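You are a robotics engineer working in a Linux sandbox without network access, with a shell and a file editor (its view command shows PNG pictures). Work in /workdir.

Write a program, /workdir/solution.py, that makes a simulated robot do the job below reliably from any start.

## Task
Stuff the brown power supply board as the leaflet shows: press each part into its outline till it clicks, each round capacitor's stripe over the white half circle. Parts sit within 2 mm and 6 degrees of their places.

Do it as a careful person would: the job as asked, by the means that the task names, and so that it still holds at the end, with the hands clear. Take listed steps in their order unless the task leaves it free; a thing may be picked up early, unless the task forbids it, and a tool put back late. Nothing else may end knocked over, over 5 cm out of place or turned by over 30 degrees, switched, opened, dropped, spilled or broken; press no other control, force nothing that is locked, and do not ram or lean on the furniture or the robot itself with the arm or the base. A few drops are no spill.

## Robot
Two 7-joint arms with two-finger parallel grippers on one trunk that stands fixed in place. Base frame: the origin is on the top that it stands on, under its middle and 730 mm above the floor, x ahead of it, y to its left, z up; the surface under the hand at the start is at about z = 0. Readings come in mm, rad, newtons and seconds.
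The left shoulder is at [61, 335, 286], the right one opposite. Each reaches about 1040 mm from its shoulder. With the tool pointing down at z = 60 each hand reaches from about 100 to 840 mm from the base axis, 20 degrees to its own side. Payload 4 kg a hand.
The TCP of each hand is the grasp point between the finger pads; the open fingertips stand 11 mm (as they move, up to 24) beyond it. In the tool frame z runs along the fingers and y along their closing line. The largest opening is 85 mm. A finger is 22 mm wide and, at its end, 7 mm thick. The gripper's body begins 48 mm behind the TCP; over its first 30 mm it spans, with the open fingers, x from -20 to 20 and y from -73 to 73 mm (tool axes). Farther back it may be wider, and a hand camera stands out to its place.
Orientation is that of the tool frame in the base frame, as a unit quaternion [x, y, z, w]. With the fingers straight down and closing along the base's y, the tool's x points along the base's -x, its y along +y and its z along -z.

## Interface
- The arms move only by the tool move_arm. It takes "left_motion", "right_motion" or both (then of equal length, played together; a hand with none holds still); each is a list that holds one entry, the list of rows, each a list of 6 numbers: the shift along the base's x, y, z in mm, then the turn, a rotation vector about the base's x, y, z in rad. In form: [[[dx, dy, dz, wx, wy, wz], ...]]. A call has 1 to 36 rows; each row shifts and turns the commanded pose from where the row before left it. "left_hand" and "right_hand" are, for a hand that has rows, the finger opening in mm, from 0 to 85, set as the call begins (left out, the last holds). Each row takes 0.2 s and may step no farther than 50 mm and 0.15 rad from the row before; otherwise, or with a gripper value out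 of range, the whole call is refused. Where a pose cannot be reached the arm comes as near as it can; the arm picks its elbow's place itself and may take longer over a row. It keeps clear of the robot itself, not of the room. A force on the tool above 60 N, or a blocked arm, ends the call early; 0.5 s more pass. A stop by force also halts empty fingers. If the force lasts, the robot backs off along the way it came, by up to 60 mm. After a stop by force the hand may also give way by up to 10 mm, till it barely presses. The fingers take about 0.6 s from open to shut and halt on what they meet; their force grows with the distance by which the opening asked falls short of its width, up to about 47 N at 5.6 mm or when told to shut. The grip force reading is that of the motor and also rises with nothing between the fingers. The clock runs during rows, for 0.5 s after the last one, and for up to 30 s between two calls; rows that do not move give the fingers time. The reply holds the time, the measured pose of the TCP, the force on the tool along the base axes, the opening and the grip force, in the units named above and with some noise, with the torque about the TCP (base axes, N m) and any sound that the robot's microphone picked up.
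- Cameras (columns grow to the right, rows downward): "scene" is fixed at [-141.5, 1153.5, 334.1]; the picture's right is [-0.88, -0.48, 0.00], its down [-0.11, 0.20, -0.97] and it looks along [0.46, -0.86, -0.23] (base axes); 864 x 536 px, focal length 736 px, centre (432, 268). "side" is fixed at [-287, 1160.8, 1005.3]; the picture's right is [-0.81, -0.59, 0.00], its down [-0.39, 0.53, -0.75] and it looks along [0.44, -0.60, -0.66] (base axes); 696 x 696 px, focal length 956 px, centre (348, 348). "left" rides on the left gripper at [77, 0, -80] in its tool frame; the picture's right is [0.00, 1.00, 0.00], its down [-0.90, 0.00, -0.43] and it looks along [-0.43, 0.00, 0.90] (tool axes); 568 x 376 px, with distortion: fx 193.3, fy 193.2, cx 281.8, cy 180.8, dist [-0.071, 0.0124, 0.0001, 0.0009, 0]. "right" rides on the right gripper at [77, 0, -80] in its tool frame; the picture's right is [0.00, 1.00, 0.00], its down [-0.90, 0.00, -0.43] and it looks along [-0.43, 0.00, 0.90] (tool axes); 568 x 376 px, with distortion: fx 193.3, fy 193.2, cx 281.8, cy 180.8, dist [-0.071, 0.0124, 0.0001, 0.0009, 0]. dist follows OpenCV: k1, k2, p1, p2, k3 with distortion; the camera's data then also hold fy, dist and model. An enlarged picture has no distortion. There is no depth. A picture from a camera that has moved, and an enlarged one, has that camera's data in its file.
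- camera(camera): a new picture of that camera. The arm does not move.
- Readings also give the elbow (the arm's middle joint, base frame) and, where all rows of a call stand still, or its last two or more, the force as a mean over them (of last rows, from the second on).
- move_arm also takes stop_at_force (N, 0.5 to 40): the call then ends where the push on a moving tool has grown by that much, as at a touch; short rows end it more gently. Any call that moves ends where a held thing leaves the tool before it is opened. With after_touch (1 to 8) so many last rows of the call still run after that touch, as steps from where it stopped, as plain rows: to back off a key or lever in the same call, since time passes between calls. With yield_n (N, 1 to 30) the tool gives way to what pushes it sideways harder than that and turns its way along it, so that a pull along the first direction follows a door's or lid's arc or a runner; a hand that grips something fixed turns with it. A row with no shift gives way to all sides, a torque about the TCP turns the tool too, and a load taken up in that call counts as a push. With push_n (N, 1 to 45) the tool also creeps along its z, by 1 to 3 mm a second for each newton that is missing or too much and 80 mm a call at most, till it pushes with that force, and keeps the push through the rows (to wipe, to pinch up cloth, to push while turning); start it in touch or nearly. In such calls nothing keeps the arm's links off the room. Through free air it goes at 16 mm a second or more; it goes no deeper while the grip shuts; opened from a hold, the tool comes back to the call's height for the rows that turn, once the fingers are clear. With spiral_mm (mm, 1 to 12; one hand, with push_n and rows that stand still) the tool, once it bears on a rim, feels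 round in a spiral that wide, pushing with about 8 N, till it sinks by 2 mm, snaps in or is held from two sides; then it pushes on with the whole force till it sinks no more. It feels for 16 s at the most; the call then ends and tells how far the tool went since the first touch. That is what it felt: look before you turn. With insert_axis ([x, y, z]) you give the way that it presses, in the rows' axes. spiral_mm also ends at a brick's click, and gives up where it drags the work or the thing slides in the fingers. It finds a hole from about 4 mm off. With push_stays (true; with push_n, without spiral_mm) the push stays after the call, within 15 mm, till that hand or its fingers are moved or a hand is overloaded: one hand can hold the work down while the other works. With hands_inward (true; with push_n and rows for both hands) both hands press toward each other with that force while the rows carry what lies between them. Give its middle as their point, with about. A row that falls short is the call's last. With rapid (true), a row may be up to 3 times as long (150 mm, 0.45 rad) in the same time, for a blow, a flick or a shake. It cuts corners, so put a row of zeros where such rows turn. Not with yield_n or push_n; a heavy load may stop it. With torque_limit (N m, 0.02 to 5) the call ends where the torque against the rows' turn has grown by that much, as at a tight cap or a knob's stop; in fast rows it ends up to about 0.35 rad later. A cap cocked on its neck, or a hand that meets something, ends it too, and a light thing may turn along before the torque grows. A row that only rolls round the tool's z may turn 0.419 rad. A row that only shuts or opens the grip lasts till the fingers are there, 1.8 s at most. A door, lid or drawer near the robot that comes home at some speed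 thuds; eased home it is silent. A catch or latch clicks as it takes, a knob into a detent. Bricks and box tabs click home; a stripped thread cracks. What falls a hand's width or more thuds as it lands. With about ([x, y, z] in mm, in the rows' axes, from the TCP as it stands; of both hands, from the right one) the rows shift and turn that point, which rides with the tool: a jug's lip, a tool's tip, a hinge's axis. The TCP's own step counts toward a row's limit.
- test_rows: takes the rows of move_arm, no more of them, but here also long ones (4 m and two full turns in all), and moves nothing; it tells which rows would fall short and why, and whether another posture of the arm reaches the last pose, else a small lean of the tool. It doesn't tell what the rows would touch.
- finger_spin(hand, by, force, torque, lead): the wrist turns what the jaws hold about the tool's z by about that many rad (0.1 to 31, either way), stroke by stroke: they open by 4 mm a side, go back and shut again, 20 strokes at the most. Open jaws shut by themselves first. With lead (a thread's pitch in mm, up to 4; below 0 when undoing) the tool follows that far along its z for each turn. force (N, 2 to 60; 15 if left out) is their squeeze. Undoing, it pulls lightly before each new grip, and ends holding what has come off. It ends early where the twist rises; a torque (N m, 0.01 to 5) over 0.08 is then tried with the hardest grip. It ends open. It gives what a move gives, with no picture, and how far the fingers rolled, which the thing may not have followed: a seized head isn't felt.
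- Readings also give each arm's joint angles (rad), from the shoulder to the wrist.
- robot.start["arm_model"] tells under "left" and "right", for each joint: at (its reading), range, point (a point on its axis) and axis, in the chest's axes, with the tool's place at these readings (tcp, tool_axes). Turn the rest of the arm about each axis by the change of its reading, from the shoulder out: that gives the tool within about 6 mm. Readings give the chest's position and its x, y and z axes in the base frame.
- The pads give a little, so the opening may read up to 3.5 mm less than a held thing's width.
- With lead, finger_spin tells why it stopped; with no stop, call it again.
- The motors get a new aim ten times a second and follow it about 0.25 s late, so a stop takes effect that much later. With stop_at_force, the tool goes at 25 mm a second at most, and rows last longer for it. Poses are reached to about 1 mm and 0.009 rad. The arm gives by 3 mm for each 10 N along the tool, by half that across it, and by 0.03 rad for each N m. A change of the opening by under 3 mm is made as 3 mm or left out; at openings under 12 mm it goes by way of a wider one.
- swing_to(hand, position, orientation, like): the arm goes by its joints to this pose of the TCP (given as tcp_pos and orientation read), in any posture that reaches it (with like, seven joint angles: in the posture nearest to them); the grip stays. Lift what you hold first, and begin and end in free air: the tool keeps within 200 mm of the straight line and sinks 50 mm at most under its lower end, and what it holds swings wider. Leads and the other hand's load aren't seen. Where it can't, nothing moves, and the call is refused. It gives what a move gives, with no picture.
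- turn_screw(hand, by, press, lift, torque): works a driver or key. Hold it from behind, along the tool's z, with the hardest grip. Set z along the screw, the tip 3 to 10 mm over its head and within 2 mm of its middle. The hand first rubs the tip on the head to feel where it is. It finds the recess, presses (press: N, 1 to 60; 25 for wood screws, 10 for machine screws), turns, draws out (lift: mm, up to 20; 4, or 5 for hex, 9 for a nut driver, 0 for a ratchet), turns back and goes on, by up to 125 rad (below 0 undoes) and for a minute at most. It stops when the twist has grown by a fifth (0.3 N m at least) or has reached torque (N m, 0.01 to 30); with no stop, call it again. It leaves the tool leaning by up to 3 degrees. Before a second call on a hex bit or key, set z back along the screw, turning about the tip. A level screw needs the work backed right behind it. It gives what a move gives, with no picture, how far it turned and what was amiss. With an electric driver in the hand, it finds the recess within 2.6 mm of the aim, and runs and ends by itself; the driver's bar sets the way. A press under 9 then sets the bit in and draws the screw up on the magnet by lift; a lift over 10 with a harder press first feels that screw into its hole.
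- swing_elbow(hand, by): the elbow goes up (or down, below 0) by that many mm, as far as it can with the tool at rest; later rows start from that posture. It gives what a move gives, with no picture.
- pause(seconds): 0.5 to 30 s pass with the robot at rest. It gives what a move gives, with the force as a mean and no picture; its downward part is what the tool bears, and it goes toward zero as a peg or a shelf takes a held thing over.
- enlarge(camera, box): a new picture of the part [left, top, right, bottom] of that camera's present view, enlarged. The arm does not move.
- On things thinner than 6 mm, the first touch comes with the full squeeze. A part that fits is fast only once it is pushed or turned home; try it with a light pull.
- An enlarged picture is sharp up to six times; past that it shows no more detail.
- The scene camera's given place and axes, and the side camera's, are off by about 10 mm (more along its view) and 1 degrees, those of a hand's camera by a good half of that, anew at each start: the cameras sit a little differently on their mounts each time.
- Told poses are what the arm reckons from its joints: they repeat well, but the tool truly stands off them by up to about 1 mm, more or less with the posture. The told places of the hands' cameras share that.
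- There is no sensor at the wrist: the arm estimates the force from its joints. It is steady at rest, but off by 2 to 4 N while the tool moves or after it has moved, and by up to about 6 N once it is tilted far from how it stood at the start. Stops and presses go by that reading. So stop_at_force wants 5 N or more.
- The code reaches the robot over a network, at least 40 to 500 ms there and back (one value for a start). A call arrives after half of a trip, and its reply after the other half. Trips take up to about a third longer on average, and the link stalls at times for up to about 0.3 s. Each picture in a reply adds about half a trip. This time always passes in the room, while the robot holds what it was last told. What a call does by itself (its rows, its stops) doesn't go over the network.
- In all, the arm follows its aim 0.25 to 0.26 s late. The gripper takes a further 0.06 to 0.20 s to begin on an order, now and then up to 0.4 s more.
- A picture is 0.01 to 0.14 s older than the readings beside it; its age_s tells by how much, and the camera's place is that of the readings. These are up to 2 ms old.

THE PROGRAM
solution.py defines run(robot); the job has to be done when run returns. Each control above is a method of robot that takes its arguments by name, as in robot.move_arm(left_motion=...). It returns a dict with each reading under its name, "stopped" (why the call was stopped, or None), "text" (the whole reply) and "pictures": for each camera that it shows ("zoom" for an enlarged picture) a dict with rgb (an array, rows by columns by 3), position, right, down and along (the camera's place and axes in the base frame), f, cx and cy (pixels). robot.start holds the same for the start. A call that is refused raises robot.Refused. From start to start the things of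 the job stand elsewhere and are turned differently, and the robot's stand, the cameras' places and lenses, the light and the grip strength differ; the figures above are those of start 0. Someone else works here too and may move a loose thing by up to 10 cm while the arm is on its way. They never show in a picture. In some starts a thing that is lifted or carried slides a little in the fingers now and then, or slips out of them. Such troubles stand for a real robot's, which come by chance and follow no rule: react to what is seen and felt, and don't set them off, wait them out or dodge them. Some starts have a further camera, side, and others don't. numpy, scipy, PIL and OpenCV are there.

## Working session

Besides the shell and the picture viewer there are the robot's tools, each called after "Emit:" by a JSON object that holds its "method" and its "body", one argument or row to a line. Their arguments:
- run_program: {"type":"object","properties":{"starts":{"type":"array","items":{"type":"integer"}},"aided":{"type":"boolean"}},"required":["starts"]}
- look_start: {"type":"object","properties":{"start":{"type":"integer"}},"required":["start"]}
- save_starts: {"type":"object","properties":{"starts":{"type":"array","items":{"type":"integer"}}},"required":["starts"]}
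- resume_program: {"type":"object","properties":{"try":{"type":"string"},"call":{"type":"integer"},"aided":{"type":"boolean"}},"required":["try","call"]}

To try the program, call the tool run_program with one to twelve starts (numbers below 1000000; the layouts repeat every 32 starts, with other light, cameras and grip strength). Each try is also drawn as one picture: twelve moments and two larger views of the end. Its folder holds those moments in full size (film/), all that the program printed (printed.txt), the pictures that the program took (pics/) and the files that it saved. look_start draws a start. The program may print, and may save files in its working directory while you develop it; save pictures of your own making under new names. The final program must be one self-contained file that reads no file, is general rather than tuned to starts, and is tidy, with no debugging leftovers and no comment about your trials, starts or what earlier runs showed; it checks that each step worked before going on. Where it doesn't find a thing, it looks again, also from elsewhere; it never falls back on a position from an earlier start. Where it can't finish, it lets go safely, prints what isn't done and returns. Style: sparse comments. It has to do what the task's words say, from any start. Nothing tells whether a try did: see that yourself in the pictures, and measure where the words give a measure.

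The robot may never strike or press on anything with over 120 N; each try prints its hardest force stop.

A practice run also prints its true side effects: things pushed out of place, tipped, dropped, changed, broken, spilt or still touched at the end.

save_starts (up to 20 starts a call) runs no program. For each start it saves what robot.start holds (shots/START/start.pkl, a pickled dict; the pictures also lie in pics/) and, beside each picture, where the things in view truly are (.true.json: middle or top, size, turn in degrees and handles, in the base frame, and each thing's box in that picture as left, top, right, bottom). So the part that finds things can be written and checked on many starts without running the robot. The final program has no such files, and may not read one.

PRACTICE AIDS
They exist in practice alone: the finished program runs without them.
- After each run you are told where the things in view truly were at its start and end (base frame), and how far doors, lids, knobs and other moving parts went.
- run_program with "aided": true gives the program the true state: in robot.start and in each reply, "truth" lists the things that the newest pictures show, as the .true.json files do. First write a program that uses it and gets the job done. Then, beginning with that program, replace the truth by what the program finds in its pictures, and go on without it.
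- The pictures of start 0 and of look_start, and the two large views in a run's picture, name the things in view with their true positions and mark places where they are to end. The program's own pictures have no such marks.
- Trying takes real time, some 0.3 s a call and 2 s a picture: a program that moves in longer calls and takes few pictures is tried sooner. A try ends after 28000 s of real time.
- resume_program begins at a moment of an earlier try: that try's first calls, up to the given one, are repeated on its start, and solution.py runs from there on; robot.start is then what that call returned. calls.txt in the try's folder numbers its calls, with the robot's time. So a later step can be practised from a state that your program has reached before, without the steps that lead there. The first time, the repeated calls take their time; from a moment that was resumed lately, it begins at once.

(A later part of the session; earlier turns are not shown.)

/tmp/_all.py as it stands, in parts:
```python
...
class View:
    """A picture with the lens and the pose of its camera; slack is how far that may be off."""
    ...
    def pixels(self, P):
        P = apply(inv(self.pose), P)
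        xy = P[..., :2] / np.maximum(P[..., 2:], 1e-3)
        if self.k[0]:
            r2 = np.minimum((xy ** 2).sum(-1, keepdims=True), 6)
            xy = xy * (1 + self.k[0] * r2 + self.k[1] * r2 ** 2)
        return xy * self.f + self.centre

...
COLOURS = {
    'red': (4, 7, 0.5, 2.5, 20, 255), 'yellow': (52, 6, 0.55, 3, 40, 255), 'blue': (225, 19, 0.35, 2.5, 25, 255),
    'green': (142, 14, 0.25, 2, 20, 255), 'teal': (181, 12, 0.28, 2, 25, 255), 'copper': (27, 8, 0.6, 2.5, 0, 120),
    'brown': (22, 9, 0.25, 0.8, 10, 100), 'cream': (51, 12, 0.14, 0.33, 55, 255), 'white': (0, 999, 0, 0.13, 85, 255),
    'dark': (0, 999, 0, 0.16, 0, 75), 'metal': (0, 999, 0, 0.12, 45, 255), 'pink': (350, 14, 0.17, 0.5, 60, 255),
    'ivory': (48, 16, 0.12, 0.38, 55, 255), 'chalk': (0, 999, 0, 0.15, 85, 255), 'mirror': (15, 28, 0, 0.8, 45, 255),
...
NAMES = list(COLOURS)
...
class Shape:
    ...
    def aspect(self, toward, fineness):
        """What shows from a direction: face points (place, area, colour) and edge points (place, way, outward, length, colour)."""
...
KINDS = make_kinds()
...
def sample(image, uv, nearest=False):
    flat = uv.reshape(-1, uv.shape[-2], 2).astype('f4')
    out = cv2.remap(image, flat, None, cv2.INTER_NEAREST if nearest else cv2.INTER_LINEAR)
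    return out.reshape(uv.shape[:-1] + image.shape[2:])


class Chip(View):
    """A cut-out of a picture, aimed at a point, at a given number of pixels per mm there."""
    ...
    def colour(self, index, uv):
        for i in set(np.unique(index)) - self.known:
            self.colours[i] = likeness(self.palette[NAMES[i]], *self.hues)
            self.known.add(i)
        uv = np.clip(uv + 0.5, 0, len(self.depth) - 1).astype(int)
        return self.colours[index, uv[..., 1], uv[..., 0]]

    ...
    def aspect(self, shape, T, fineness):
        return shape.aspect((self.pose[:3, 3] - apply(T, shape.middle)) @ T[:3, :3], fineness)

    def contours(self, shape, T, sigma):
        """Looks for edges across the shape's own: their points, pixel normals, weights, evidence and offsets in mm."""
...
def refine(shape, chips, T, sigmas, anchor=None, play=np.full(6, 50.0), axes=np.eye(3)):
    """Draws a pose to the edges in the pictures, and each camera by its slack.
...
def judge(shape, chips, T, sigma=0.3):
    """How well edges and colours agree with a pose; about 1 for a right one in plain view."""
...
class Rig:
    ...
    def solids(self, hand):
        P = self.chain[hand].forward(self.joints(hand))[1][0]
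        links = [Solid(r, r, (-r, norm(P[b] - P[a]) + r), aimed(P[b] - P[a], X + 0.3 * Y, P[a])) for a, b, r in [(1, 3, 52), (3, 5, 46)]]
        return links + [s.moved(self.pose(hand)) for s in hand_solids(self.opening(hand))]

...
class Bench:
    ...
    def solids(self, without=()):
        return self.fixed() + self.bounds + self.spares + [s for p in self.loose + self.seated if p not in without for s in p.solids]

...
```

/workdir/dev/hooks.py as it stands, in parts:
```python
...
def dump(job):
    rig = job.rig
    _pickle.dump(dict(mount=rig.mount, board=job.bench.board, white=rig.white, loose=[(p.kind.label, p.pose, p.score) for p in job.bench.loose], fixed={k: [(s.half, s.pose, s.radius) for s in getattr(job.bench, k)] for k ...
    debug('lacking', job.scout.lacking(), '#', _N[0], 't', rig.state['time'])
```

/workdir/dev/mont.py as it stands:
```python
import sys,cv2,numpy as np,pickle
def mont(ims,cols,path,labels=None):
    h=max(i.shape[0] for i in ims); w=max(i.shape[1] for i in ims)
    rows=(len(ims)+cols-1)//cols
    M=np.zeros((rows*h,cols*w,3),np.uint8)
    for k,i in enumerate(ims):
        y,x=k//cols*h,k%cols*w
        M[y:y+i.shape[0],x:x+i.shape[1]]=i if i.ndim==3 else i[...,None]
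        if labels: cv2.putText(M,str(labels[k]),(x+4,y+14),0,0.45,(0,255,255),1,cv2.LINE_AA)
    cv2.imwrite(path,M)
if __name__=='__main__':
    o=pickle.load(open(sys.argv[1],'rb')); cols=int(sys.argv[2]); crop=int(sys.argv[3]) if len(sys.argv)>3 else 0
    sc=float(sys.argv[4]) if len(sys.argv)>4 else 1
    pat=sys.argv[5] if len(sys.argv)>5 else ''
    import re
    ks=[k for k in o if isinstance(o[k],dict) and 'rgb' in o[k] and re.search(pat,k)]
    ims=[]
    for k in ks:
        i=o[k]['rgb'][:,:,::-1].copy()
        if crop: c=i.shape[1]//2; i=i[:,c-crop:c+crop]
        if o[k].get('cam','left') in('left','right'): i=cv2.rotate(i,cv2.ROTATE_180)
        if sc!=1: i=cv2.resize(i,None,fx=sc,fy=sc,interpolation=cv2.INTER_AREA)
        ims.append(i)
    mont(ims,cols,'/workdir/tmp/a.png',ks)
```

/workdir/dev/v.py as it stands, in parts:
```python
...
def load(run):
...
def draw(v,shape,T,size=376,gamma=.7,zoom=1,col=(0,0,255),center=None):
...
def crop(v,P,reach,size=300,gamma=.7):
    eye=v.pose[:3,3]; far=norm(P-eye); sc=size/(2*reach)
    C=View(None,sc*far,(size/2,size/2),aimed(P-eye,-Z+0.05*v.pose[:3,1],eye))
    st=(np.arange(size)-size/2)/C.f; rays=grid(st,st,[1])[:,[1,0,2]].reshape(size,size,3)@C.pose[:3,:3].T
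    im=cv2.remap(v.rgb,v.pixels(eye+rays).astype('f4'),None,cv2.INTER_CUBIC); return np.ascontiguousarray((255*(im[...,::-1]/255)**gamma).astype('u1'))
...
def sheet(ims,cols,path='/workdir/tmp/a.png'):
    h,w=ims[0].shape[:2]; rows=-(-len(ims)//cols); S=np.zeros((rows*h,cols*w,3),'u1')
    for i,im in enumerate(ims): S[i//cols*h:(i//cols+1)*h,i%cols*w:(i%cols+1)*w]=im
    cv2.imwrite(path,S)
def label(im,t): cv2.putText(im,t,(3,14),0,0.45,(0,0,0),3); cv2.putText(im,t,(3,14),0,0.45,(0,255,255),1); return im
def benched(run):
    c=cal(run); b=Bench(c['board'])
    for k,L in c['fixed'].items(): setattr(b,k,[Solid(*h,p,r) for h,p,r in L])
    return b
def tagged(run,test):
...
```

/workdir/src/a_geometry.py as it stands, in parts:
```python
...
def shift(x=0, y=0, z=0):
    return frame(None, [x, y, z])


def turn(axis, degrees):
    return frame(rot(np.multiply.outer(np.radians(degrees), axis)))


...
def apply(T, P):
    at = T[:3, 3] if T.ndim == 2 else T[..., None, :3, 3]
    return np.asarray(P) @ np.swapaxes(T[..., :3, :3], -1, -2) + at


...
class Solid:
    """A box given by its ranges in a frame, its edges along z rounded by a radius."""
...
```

```bash
cd /workdir && cat src/f_bench.py src/g_scout.py
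```

```text
# The bench and what lies on it

AREA = np.array([(-425, 740), (-365, 415)])
FIXTURE = [Solid(125, 85, (24, BOARD_TOP)), Solid(131, 91, (18, 24))]
FIXTURE += [Solid(10, y, (0, z), shift(x)) for x in (-100, 100) for y, z in [(86, 18), (106, 3)]]
FIXTURE += [Solid(4.5, 4.5, (0, 5.5), shift(x, y), 4.5) for x in (-100, 100) for y in (-97, 97)]
PAD_TOP, LEAFLET, LEAN = 13.0, np.array([420, 0, 300]), 29
SURE, RING = 0.6, 8 * np.array([X, Y, -X, -Y])
# The kinds that a clue may stand for.
CLUES = {'blue': ['relay'], 'red': ['red'], 'green': ['green'], 'teal': ['teal'], 'yellow': ['yellow', 'large'],
         'cream': ['long', 'short'], 'brown': ['brown'], 'copper': ['choke'], 'dark': ['black', 'choke', 'teal'],
         'any': ['sink', 'short', 'black', 'long']}


class Part:
    def __init__(self, kind, pose, score=1.0):
        self.kind, self.pose, self.score = kind, pose, score
        self.middle = apply(pose, kind.middle)
        self.solids = [s.moved(pose) for s in kind.solids]
        self.moves, self.tried = 0, []

    def moved(self, T):
        return Part(self.kind, T @ self.pose, self.score)

    def apart(self, other):
        return norm(self.middle - other.middle), apart(self.pose, other.pose)[1]

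    def overlaps(self, other):
        return min(self.solids[0].distance(other.middle), other.solids[0].distance(self.middle)) < 2.5


def lead(found):
    """By how much the best of some fits beats the best one that differs from it."""
    best = found[0]
    return best.score - max([p.score for p in found if best.kind.differ(best.pose, p.pose)] + [0])


def easel(foot, width, height):
    return [Solid(width / 2, (0, 20), (0, height), foot @ turn(X, -LEAN)), Solid(width / 2, (0, 0.66 * height), (0, 2), foot),
            Solid(width / 2 - 70, (0.35 * height, 0.66 * height), (0, 0.55 * height), foot)]


class Bench:
    """The fixed things round the board, the loose parts and the seated ones."""

    def __init__(self, board):
        self.board, self.plane = board, aimed(Z, board[:3, 1], np.r_[board[:2, 3], 0])
        self.table = Solid(3000, 3000, (-100, 0))
        self.fixture = [s.moved(shift(z=board[2, 3] - BOARD_TOP) @ self.plane) for s in FIXTURE]
        # The wall, and the next station with its work, its leaflet and its small loose things.
        self.bounds = [Solid(3000, (AREA[1, 1] + 5, 900), (0, 2000), self.plane), Solid((594, 3000), (-120, 103), (0, 170), self.plane),
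                       Solid((770, 3000), (-120, 900), (0, 170), self.plane)] + easel(self.plane @ shift(1120, 185), 1000, 320)
        self.spares = [Solid((582, 770), (125, 170), (0, 28), self.plane)]
        # Parts are handled here, well away from both the board and the next station.
        self.clearing = np.array([330, np.clip(board[1, 3] - 300, -60, 120), 0])
        self.leaflet = easel(self.plane @ shift(0, 150), 3000, 330)
        radii = [(slot, KINDS[slot[0]].high[0] + 1.5) for slot in SLOTS if KINDS[slot[0]].round]
        self.marks = [Solid(r, (-r, 1), (0, 1), self.seat(slot)) for slot, r in radii]
        self.pads, self.loose, self.seated = [], [], []

    def fixed(self):
        return self.fixture + self.pads + self.leaflet + FRAME_SOLIDS

    def room(self):
        """What a travelling arm keeps clear of."""
        top = max([30] + [p.kind.high[2] for p in self.seated])
        return [Solid(3000, 3000, (-100, 42)), Solid(131, 91, (-30, top), self.board)] + self.leaflet + self.bounds

    def solids(self, without=()):
        return self.fixed() + self.bounds + self.spares + [s for p in self.loose + self.seated if p not in without for s in p.solids]

    def ground(self, P):
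        """The height of the table, pad or board under some points."""
        tops = self.fixture + self.pads
        return 200 - np.min([s.entry(P * [1, 1, 0] + 200 * Z, -Z * np.ones_like(P)) for s in tops + [self.table]], 0)

    def on_board(self, place):
        return self.ground(place) > BOARD_TOP - 2

    def settled(self, part):
        """The part set down on what it nearly touches."""
        P = apply(part.pose, part.kind.hull)
        drop = (P[:, 2] - self.ground(P)).min()
        return part.moved(shift(z=-drop * (abs(drop) < 1.6)))

    def note(self, part, instead=()):
        self.loose = [p for p in self.loose if p not in instead] + [part]
        self.spares = [s for s in self.spares if s.distance(part.middle) > part.kind.reach]

    def seat(self, slot):
        return self.board @ shift(*slot[1:])

    def find_pads(self, views):
        xs, ys = (np.arange(*span, 1.5) for span in AREA)
        plane, votes = shift(z=PAD_TOP) @ self.plane, 0
        for view in views:
            image, seen = view.flat(plane, xs, ys)
            votes = votes + seen * (likeness(COLOURS['pink'], *hues(image, view.white)) - 0.4)
        mask = cv2.morphologyEx((votes > 0).astype('u1'), cv2.MORPH_OPEN, np.ones((15, 15)))
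        self.pads = []
        for contour in cv2.findContours(mask, cv2.RETR_EXTERNAL, cv2.CHAIN_APPROX_SIMPLE)[0]:
            corners = apply(plane, np.c_[cv2.boxPoints(cv2.minAreaRect(contour))[:, ::-1] * 1.5 + AREA[:, 0], np.zeros(4)])
            long, short = sorted(np.diff(corners[:3], axis=0), key=norm, reverse=True)
            if norm(short) > 80:
                pose, x, y = aimed(Z, long, corners.mean(0) * [1, 1, 0]), norm(short) / 2, norm(long) / 2
                self.pads += [Solid(x, y, (0, PAD_TOP), pose), Solid(x + 2.5, y + 2.5, (0, 6), pose)]
                debug('pad', apply(inv(self.plane), pose[:3, 3]), 2 * x, 2 * y, np.degrees(np.arccos(abs(unit(long)[0]))))

    def find_leaflet(self, views):
        """Places the leaflet behind the board where its outline is lighter inside than outside."""
        t = np.linspace(0.05, 0.95, 12)
        outline = np.vstack([grid([-0.5, 0.5], [0], t), grid(t - 0.5, [0], [0, 1])]) * LEAFLET
        outward = np.vstack([grid([-1, 1], [0], 0 * t), grid(0 * t, [0], [-1, 1])])
        images = [np.log(cv2.GaussianBlur(v.rgb.mean(2, dtype='f4'), (0, 0), 0.8) + 20) for v in views]
        tries = grid(np.arange(-80, 220, 10), np.arange(150, 250, 10), np.arange(-12, 13, 3))
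        for band in (14, 10, 7, 5, 4, 3):
            feet = self.plane @ frame(None, tries * [1, 1, 0]) @ turn(Z, tries[:, 2])
            rims = [apply(feet @ turn(X, -LEAN), outline + d * outward) for d in (-band, band)]
            total = 0
            for view, image in zip(views, images):
                inner, outer = (sample(image, view.pixels(rim)) for rim in rims)
                total = total + (np.clip(inner - outer, -0.25, 0.25) * (inner * outer > 0)).mean(1)
            best = np.argsort(-total)[:10]
            self.leaflet = easel(feet[best[0]], *LEAFLET[::2])
            last = tries[best[0]]
            tries = RANDOM.normal(tries[best].repeat(50, 0), np.multiply(band, [0.4, 0.4, 0.1]))
        debug('leaflet', last, total.max())

    def clues(self, view):
        """Places where a picture shows a part's colour, or anything at all ('any'): colour, strength and place."""
        eye, size = view.pose[:3, 3], np.array(view.rgb.shape[1::-1])
        way = view.pose[:3, :3] @ np.r_[(size / 2 - view.centre) / view.f, 1]
        shrink = max(1, view.f * abs(way[2]) / eye[2] / 1.3)
        image = cv2.resize(view.rgb, None, fx=1 / shrink, fy=1 / shrink, interpolation=cv2.INTER_AREA)
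        uv = (np.dstack(np.indices(image.shape[:2])[::-1]) + 0.5) * shrink - 0.5
        rays = np.dstack([(uv - view.centre) / view.f, np.ones(uv.shape[:2])]) @ view.pose[:3, :3].T
        few, sight = rays[::2, ::2].copy(), eye + np.outer(np.linspace(0, -eye[2] / way[2], 8), way)
        # Table, board, pads, their dark rims, the fixture's feet, the white half circles, and what hides the bench.
        groups = [[self.table], self.fixture[:1], self.pads[::2], self.fixture[1:2] + self.pads[1::2], self.fixture[2:], self.marks,
                  view.solids + self.leaflet + self.bounds + self.spares + [p.solids[0] for p in self.seated]]
        groups = [[s.entry(eye, few) for s in group if s.distance(sight).min() < 220] for group in groups]
        what = np.argmin([np.min(group + [np.full(few.shape[:2], 1e4)], 0) for group in groups], 0)
        what = cv2.resize(what.astype('u1'), image.shape[1::-1], interpolation=cv2.INTER_NEAREST)
        height = np.array([0, BOARD_TOP, PAD_TOP, 0, 0, BOARD_TOP, 0])[what] + 11
        P = eye + rays * (height - eye[2])[..., None] / np.minimum(rays[..., 2:], -1e-3)
        local = apply(inv(self.plane), P)[..., :2]
        what[((local < AREA[:, 0]) | (local > AREA[:, 1])).any(2)] = 6

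        def within(*kinds, margin=5):
            return cv2.erode(np.isin(what, kinds).astype('u1'), np.ones((margin, margin)))

        hue, saturation, brightness = hues(image, view.white)
        around = cv2.medianBlur(brightness.astype('u1'), 101) + 5.0
        colours, log = (hue, saturation, 130 * brightness / around), cv2.GaussianBlur(np.log(brightness + 20), (0, 0), 0.7)
        edges = np.hypot(cv2.Sobel(log, -1, 1, 0), cv2.Sobel(log, -1, 0, 1)) / 8
        edges -= cv2.morphologyEx(edges, cv2.MORPH_OPEN, np.ones((5, 5)))
        maps = {key: likeness(COLOURS[key], *colours) * within(0, 1, 2, 3, 4, 5) for key in CLUES if key not in ('any', 'dark')}
        maps['dark'] = likeness(COLOURS['dark'], hue, saturation, 170 * brightness / around) * within(0, 1, 2, 4, 5)
        maps['any'] = np.clip(edges / 0.015 - 0.7, 0, 1) * within(0, margin=7) + likeness(COLOURS['metal'], *colours) * within(2, margin=9) / 2
        if within(1).any():
            tint = np.log((image + 15.0) / (np.median(image[within(1) > 0], 0) + 15))
            odd = np.clip(norm(tint - np.clip(tint.mean(2, keepdims=True), -0.4, 0.4), axis=2) / 0.25 - 0.6, 0, 1)
            odd = cv2.morphologyEx(odd * within(1, margin=3), cv2.MORPH_OPEN, np.ones((5, 5)))
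            maps = {key: np.where(np.isin(what, (1, 5)), odd * (1.5 if key == 'any' else m), m) for key, m in maps.items()}
        found = []
        for key, evidence in maps.items():
            evidence = cv2.GaussianBlur(evidence.astype('f4'), (0, 0), 11 if key == 'any' else 7)
            evidence = evidence - cv2.blur(evidence, (71, 71))
            peaks = (evidence == cv2.dilate(evidence, np.ones((17, 17)))) & (evidence > 0.04)
            found += [(key, strength, place) for strength, place in zip(evidence[peaks], P[peaks])]
        return found

    def fit(self, views, kind, place, leaning=False):
        """The poses near a place that the pictures support best, the best first."""
        spread, palette = 4 + 0.5 * kind.reach, SHADED if self.ground(place + RING).max() > 10 else COLOURS
        skin = kind.faces[kind.faces[:, 2] > 0] if self.on_board(place) else kind.faces
        rough, fine = ([Chip(v, place, kind.reach + spread + 8, scale, self.solids(), palette) for v in views] for scale in (2, 4.5))
        place, steps = np.r_[place[:2], self.ground(place)], np.linspace(-spread, spread, 2 * int(spread / 2.5) + 1)
        if leaning:
            poses = frame(Rot.random(1500, RANDOM).as_matrix())
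            poses = np.array([kind.rested(T, place * [1, 1, 0] + max(place[2] - 13, 0) * Z) for T in poses])
            shifts = grid(steps[::2], steps[::2], [0, 5, 10, 15])
        else:
            poses = shift(*place) @ (turn(Z, np.arange(0, 360, 12))[:, None] @ kind.rests).reshape(-1, 4, 4)
            shifts = grid(steps, steps, [0])
        poses, scores = sweep(kind, rough, poses, shifts, 2.0 if leaning else 1.1)
        for count, angle, step in [(40, 10, 2), (16, 5, 1.2)][not leaning:]:
            seeds = distinct(kind, poses, scores, count, 4)
            turns = RANDOM.normal(0, np.radians(angle), (12, 6)) * [0, 0, 0, 1, 1, 1] * (np.arange(12) > 0)[:, None]
            poses = np.vstack([nudged(T, turns, kind.middle) for T in seeds])
            poses, scores = sweep(kind, rough, poses, step * grid(*[(-1, 0, 1)] * 3), 0.6 * step)
        poses = np.array([refine(kind, rough, T, (1.5, 1, 0.7)) for T in distinct(kind, poses, scores, 10, 3)])
        found, around = [], self.fixed() + [self.table]
        for _ in range(3):
            before = found[0].score if found else -9
            for T in distinct(kind, poses, np.array([judge(kind, fine, T, 0.7) for T in poses]), 5, 1.5):
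                T = refine(kind, fine, T, (1, 0.7, 0.5, 0.35, 0.3))
                gap = clearance(around, apply(T, skin[:, :3])).min()
                found.append(Part(kind, T, judge(kind, fine, T) - 0.08 * max(-2 - gap, 0)))
            found.sort(key=lambda p: -p.score)
            if found[0].score < before + 0.02:
                break
            poses = found[0].pose @ np.vstack([kind.twins, frame(None, 5 * np.r_[np.eye(3), -np.eye(3)])])
        return found

    def track(self, views, part, play, axes=np.eye(3), twins=False):
        """The poses near a part's expected one that the pictures support best, the best first."""
        kind, play, around = part.kind, np.array(play, float), self.solids([part])
        rough, fine = ([Chip(v, part.middle, kind.reach + 3 * play[:3].max() + 7, scale, around, SHADED) for v in views] for scale in (2, 5.5))
        turns = np.c_[np.zeros((60, 3)), np.radians(RANDOM.normal(0, 1.5 * play[3:], (60, 3))) @ axes.T]
        shifts = grid(*[np.arange(-int(2 * p), int(2 * p) + 1) * 1.4 for p in play[:3]]) @ axes.T
        poses = distinct(kind, *sweep(kind, rough, nudged(part.pose, turns, kind.middle), shifts, 1.0), 4, 2)

        def fitted(T, anchor, wide=1.0):
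            T = refine(kind, fine, T, (wide, 0.7, 0.5, 0.35, 0.3, 0.25, 0.25), anchor, play, axes)
            away = np.array([apply(T, kind.middle) - part.middle, np.degrees(rotvec(T[:3, :3] @ anchor[:3, :3].T))]) @ axes
            T, stripe = read_top(fine, kind, T) if kind.round else (T, 0)
            fit = Part(kind, T, judge(kind, fine, T) + 0.15 * stripe - 0.05 * max(norm(away.ravel() / play) - 1, 0))
            fit.offset = fine[-1].pose[:3, 3] - fine[-1].told[:3, 3]
            return fit

        found = [fitted(part.pose, part.pose, 0.7)] + [fitted(T, part.pose) for T in [part.pose, *poses]]
        if twins:
            best = max(found, key=lambda p: p.score).pose
            found += [fitted(T, T) for T in best @ kind.twins if kind.differ(T, best) or kind.round]
        return sorted(found, key=lambda p: -p.score)


# Finding the loose parts

SIGHTS = np.r_[[-Z], slant(range(0, 360, 30), [20, 38, 55, 75, 95])]
STRONG = {'blue': 0.2, 'red': 0.2, 'green': 0.2, 'teal': 0.2, 'yellow': 0.3, 'cream': 0.3, 'brown': 0.3, 'copper': 0.3,
          'dark': 0.35, 'any': 0.2}


class Scout:
    def __init__(self, rig, bench):
        self.rig, self.bench, self.barren = rig, bench, []

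    def overview(self, place, hands=HANDS):
        """Enlarged pictures of the bench round a place, or none if no camera gets there."""
        rig, sights = self.rig, np.r_[[-Z], slant(range(0, 360, 45), [10, 20])]
        hand = self.stand(hands, place, sights, 400, 12 * np.hypot(*sights.T[:2]))
        if hand is None:
            return []
        around = aimed(-Z, (rig.pose(hand) @ rig.mount[hand])[:3, 1], place)
        return rig.close_ups(hand, apply(around, grid([-225, 225], [-170, 170], [0])), zoom=4)

    def stand(self, hands, place, sights, distance, costs):
        """Brings the camera of an empty hand to a line of sight, and tells which."""
        rig, options = self.rig, []
        for hand in hands:
            if rig.load[hand] is None:
                holder = rig.joints(OTHER[hand]) if rig.load[OTHER[hand]] else None
                Q, cost = rig.postures(hand, rig.viewpoints(hand, place, sights, distance), other=holder, travel=0.7)
                cost = cost + np.repeat(costs, len(cost) // len(costs))
                for i in np.argsort(cost)[:min(12, np.isfinite(cost).sum())]:
                    gap = rig.gaps(hand, np.linspace(rig.joints(hand), Q[i], 10), holder).min()
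                    options.append((cost[i] + 0.06 * max(10 - gap, 0), hand, Q[i]))
        for _, hand, q in sorted(options, key=lambda o: o[0])[:4]:
            try:
                rig.travel(hand, q)
            except Trouble as trouble:
                debug('stand', trouble)
                continue
            rig.call('pause', seconds=0.5)
            return hand
        return None

    def stations(self):
        x, y = self.bench.board[:2, 3]
        return [('right', (190, y - 240)), ('right', (x + 220, y - 260)), ('right', (x + 220, y - 500)), ('right', (190, y - 490)),
                ('left', (210, y - 20)), ('left', (x + 190, y)), ('left', (x + 220, y + 270)), ('left', (190, y + 270))]

    def first_survey(self):
        rig, bench, tiles, wide = self.rig, self.bench, [], []
        rig.room = bench.room()
        _TAG[0] = 'survey'
        for hand, spot in self.stations():
            tiles += self.overview(np.r_[spot, 0], [hand])
            wide.append(rig.picture(hand))
        for hand in HANDS:
            mine = [v for v in tiles + wide if v.hand == hand]
            pixels = np.vstack([cv2.blur(v.rgb, (5, 5))[::8, ::8] for v in mine])
            _, saturation, brightness = hues(pixels, np.ones(3))
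            grey = np.median(pixels[(saturation < 0.2) & (brightness > 70) & (brightness < 235)], 0)
            rig.white[hand] = grey / grey.mean()
            for view in mine:
                view.white = rig.white[hand]
        bench.find_pads(tiles)
        bench.find_leaflet(wide)
        rig.room = bench.room()
        self.follow(tiles, 34)

    def look(self, place, reach, wish):
        """A close picture of a place, along a free line of sight; wish rates each of the SIGHTS."""
        rig = self.rig
        probes = place + 0.45 * reach * np.array([0 * Z, X, Y, -X, -Y])
        eyes = (place - 185 * SIGHTS)[:, None]
        near = self.bench.solids() + [s for h in HANDS if rig.load[h] for s in rig.solids(h)]
        near = [s.entry(eyes, unit(probes - eyes)) < 178 for s in near if 0 < s.distance(place) < 185]
        costs = 12 * (np.any(near + [np.zeros((len(SIGHTS), 5))], 0).mean(1) - wish)
        order = np.array([i for i in np.argsort(costs) if eyes[i, 0, 2] > 95])
        for some, distance in [(order[:7], 185), (order[7:20], 185), (order[:20], 250), (order[20:], 210)]:
            hand = self.stand(HANDS, place, SIGHTS[some], distance, costs[some])
            if hand:
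                return rig.glance(hand, place, reach)
        raise Trouble('no camera gets a look at a part')

    def another_look(self, place, reach, views, wish=0):
        """A look from a new side."""
        before = unit([place - v.pose[:3, 3] for v in views])
        return self.look(place, reach, wish + 1.5 * np.minimum(norm(SIGHTS[:, None] - before, axis=2).min(1), 0.75))

    def identify(self, views, keys, place):
        found = max((self.bench.fit(views, KINDS[key], place) for key in keys), key=lambda f: f[0].score)
        if found[0].score < 0.85:
            found = max([found] + [self.bench.fit(views, KINDS[key], place, leaning=True) for key in keys], key=lambda f: f[0].score)
        return found

    def inspect(self, keys, place):
        """Looks whether a part of some kinds lies at a place, and notes it."""
        bench, reach, steep = self.bench, max(KINDS[key].reach for key in keys) + 8, -0.5 * SIGHTS[:, 2]
        views = [self.look(place, reach, 4 * steep)]
        views.append(self.another_look(place, reach, views, steep))
        found = self.identify(views, keys, place)
        while found[0].score > 0.3 and (len(views) < 3 or len(views) < 4 and found[0].score > SURE and lead(found) < 0.05):
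            views.append(self.another_look(found[0].middle, reach, views, steep + 0.8 * SIGHTS @ found[0].pose[:3, 2]))
            found = self.identify(views, keys, place)
        part = bench.settled(found[0])
        debug('inspect', _TAG[0], keys, place, part.kind.label, 'score %.2f lead %.2f' % (part.score, lead(found)), len(views), part.middle, part.pose[2, :3], round(self.rig.state['time']))
        rivals = [p for p in bench.loose if p.overlaps(part)]
        if part.score < SURE or any(p.score > part.score for p in rivals) or any(p.overlaps(part) for p in bench.seated):
            return None
        bench.note(part, rivals)
        return part

    def lacking(self):
        have = [p.kind for p in self.bench.loose + self.bench.seated]
        return [key for key in KINDS for _ in range(NEEDED[key] - have.count(KINDS[key]))]

    def follow(self, tiles, most, found=lambda: False):
        """Inspects the strong clues in some pictures and those that may stand for a lacking part, till a test holds."""
        bench, tried = self.bench, []

        def repeats(key, place, among):
            return sum(norm((place - p)[:2]) < 16 and k == key for k, p in among)

        clues = [(strength / STRONG[key] * 0.7 ** repeats(key, place, self.barren), key, place)
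                 for view in tiles for key, strength, place in bench.clues(view)]
        clues.sort(key=lambda c: (c[0] < 1, max(list(CLUES).index(c[1]), 6) * (c[0] >= 1), -c[0]))
        for rank, key, place in clues:
            lacking, keys = self.lacking(), CLUES[key]
            known = min([p.solids[0].distance(np.r_[place[:2], p.middle[2]]) for p in bench.loose + bench.seated] + [99]) < 7
            wanted = rank >= (0.45 if set(keys) & set(lacking) else 1)
            if known or not wanted or repeats(key, place, tried) or len(tried) >= most or found():
                continue
            tried.append((key, place))
            _TAG[0] = 'clue %d %s %.2f %.1f %.1f %.1f' % (len(tried), key, rank, *place)
            try:
                if not self.inspect(keys + sorted(set(lacking) - set(keys)) * (len(lacking) < 3), place):
                    self.barren.append((key, place))
            except Trouble as trouble:
                debug('follow', trouble)
                continue

    def search(self, found, rounds=6):
        """Looks for lacking parts till a test holds: where one was last handled, then all over the bench, each time from elsewhere."""
        near = self.rig.focus[:2]
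        stations = sorted([spot for _, spot in self.stations()], key=lambda spot: norm(spot - near))
        for count, spots in enumerate([[near], stations[:3], stations[3:], stations, stations, stations][:rounds]):
            if found():
                break
            if count == 3:
                self.bench.spares = []
            _TAG[0] = 'search'
            tiles = [v for spot in spots for v in self.overview(np.r_[spot + RANDOM.uniform(-50, 50, 2), 0])]
            self.follow(tiles, 3 + len(spots), found)
        return found()
```

```bash
cd /workdir && export OMP_NUM_THREADS=1 OPENBLAS_NUM_THREADS=1; sed -n '140,150p' dev/v.py; cat > tmp/q1.py <<'E'
exec(open('/workdir/dev/v.py').read())
run='034_start39'
V=tagged(run,lambda d: 1545<d['n']<1640)
print({k:[v.n for v in x] for k,x in V.items()} if isinstance(V,dict) else len(V))
pickle.dump({k:[dict(v.__dict__,solids=[],raw=[(s.half,s.pose,s.radius) for s in v.solids]) for v in x] for k,x in V.items()},open('/workdir/tmp/v39.pkl','wb'))
ims=[]
for k,x in V.items():
    for v in x:
        if v.f>300 and not k.startswith('search'): ims.append(label(crop(v,np.array([420,169.6,24]),40,300),'%d %s'%(v.n,k[:14])))
sheet(ims[:16],4)
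E
python3 tmp/q1.py
```

```text
            if test(d):
                v=View.__new__(View); v.__dict__.update(d); v.solids=[Solid(*h,p,r) for h,p,r in d['raw']]
                out.setdefault(d['tag'],[]).append(v)
    return out
{'examine': [1547, 1548], 'revisit': [1561, 1564], 'search': [1568, 1569, 1570, 1571, 1584, 1585, 1586, 1587, 1590, 1591, 1592, 1593, 1596, 1597, 1598, 1599, 1639], 'clue 1 any 1.59 420.6 171.6 11.0': [1574, 1578, 1581], 'clue 1 brown 1.59 415.3 166.7 11.0': [1602, 1607], 'clue 2 dark 1.21 414.9 160.5 11.0': [1612, 1615], 'clue 3 dark 1.17 428.8 181.4 11.0': [1619, 1623], 'clue 4 any 1.07 419.0 160.0 11.0': [1627, 1631, 1636]}
```

View /workdir/tmp/a.png

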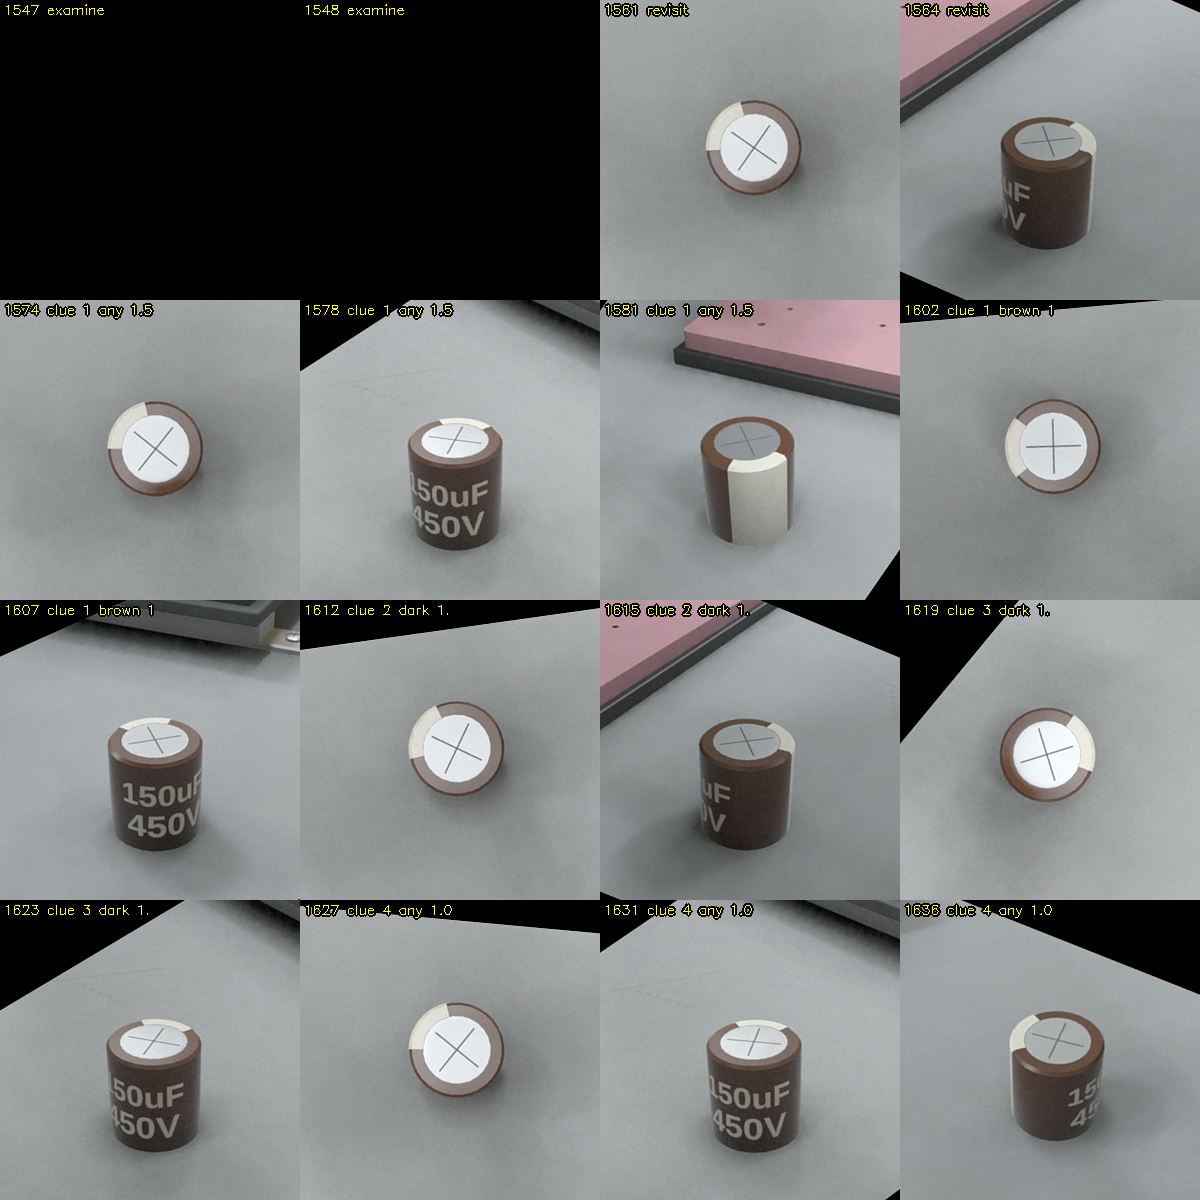

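```bash
cd /workdir && export OMP_NUM_THREADS=1 OPENBLAS_NUM_THREADS=1; cat > tmp/q2.py <<'E'
exec(open('/workdir/dev/v.py').read())
run='034_start39'
def getV():
    out={}
    for k,x in pickle.load(open('/workdir/tmp/v39.pkl','rb')).items():
        out[k]=[]
        for d in x:
            v=View.__new__(View); v.__dict__.update(d); v.solids=[Solid(*h,p,r) for h,p,r in d['raw']]; out[k].append(v)
    return out
V=getV(); b=benched(run); kind=KINDS['brown']
views=V['revisit']+V['clue 1 any 1.59 420.6 171.6 11.0'][1:]
place=np.array([420,169.6,24.])
fine=[Chip(v,place,45,4.5,b.solids(),COLOURS) for v in views]
res=[]
for a in range(0,360,30):
    T=shift(420,169.6,4)@turn(Z,a)
    T=refine(kind,fine,T,(1.5,1,0.7,0.5,0.35,0.3)); res.append((judge(kind,fine,T),a,T))
res.sort(key=lambda r:-r[0]); print([(round(r[0],2),r[1]) for r in res]); T=res[0][2]; print(T)
T=refine(kind,fine,T,(0.5,0.35,0.3))
for chip in fine:
    _, _, length, shown, evidence, _ = chip.contours(kind, T, 0.3)
    faces = chip.aspect(kind, T, 9)[0]; P = apply(T, faces[:, :3]); uv = chip.pixels(P)
    c=chip.colour(faces[:,4].astype(int),uv)
    print('edge',length*shown@evidence, [(NAMES[int(i)],round(float(faces[faces[:,4]==i,3].sum()/faces[:,3].sum()),2),round(float(c[faces[:,4]==i].mean()),2),np.array([np.median(sample(h,uv[faces[:,4]==i][None])) for h in chip.hues])) for i in np.unique(faces[:,4])])
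sheet([draw(v,kind,T,300) for v in views],4)
E
python3 tmp/q2.py
```

```text
[(np.float64(-0.1), 210), (np.float64(-0.18), 240), (np.float64(-0.25), 300), (np.float64(-0.25), 180), (np.float64(-0.25), 270), (np.float64(-0.26), 330), (np.float64(-0.29), 150), (np.float64(-0.29), 0), (np.float64(-0.3), 120), (np.float64(-0.31), 30), (np.float64(-0.32), 60), (np.float64(-0.35), 90)]
[[ -0.72   0.69  -0.01 421.13]
 [ -0.69  -0.72  -0.   169.81]
 [ -0.01   0.01   1.     3.58]
 [  0.     0.     0.     1.  ]]
edge 0.2794359612022216 [('brown', 0.38, 0.36, array([20.25,  0.14, 83.46], dtype=float32)), ('white', 0.1, 0.98, array([ 40.05,   0.09, 160.5 ], dtype=float32)), ('metal', 0.49, 0.94, array([-71.01,   0.01, 213.89], dtype=float32)), ('any', 0.03, 1.0, array([-107.26,    0.01,  172.79], dtype=float32))]
edge 0.11177893527518898 [('brown', 0.8, 0.47, array([23.17,  0.16, 49.97], dtype=float32)), ('white', 0.05, 1.0, array([ 42.05,   0.04, 123.63], dtype=float32)), ('metal', 0.13, 1.0, array([-153.06,    0.01,  140.53], dtype=float32)), ('any', 0.01, 1.0, array([-151.87,    0.01,  141.82], dtype=float32))]
edge 0.05669761882782759 [('brown', 0.83, 0.31, array([21.54,  0.1 , 83.97], dtype=float32)), ('white', 0.02, 1.0, array([ -6.23,   0.  , 159.85], dtype=float32)), ('metal', 0.14, 1.0, array([ -8.17,   0.01, 157.83], dtype=float32)), ('any', 0.01, 1.0, array([ 51.86,   0.  , 158.61], dtype=float32))]
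edge 0.17938346286050236 [('brown', 0.49, 0.24, array([21.58,  0.09, 95.18], dtype=float32)), ('white', 0.39, 0.91, array([ 40.76,   0.09, 122.11], dtype=float32)), ('metal', 0.11, 0.84, array([-151.49,    0.02,   99.65], dtype=float32)), ('any', 0.01, 1.0, array([-153.93,    0.02,  109.17], dtype=float32))]
```

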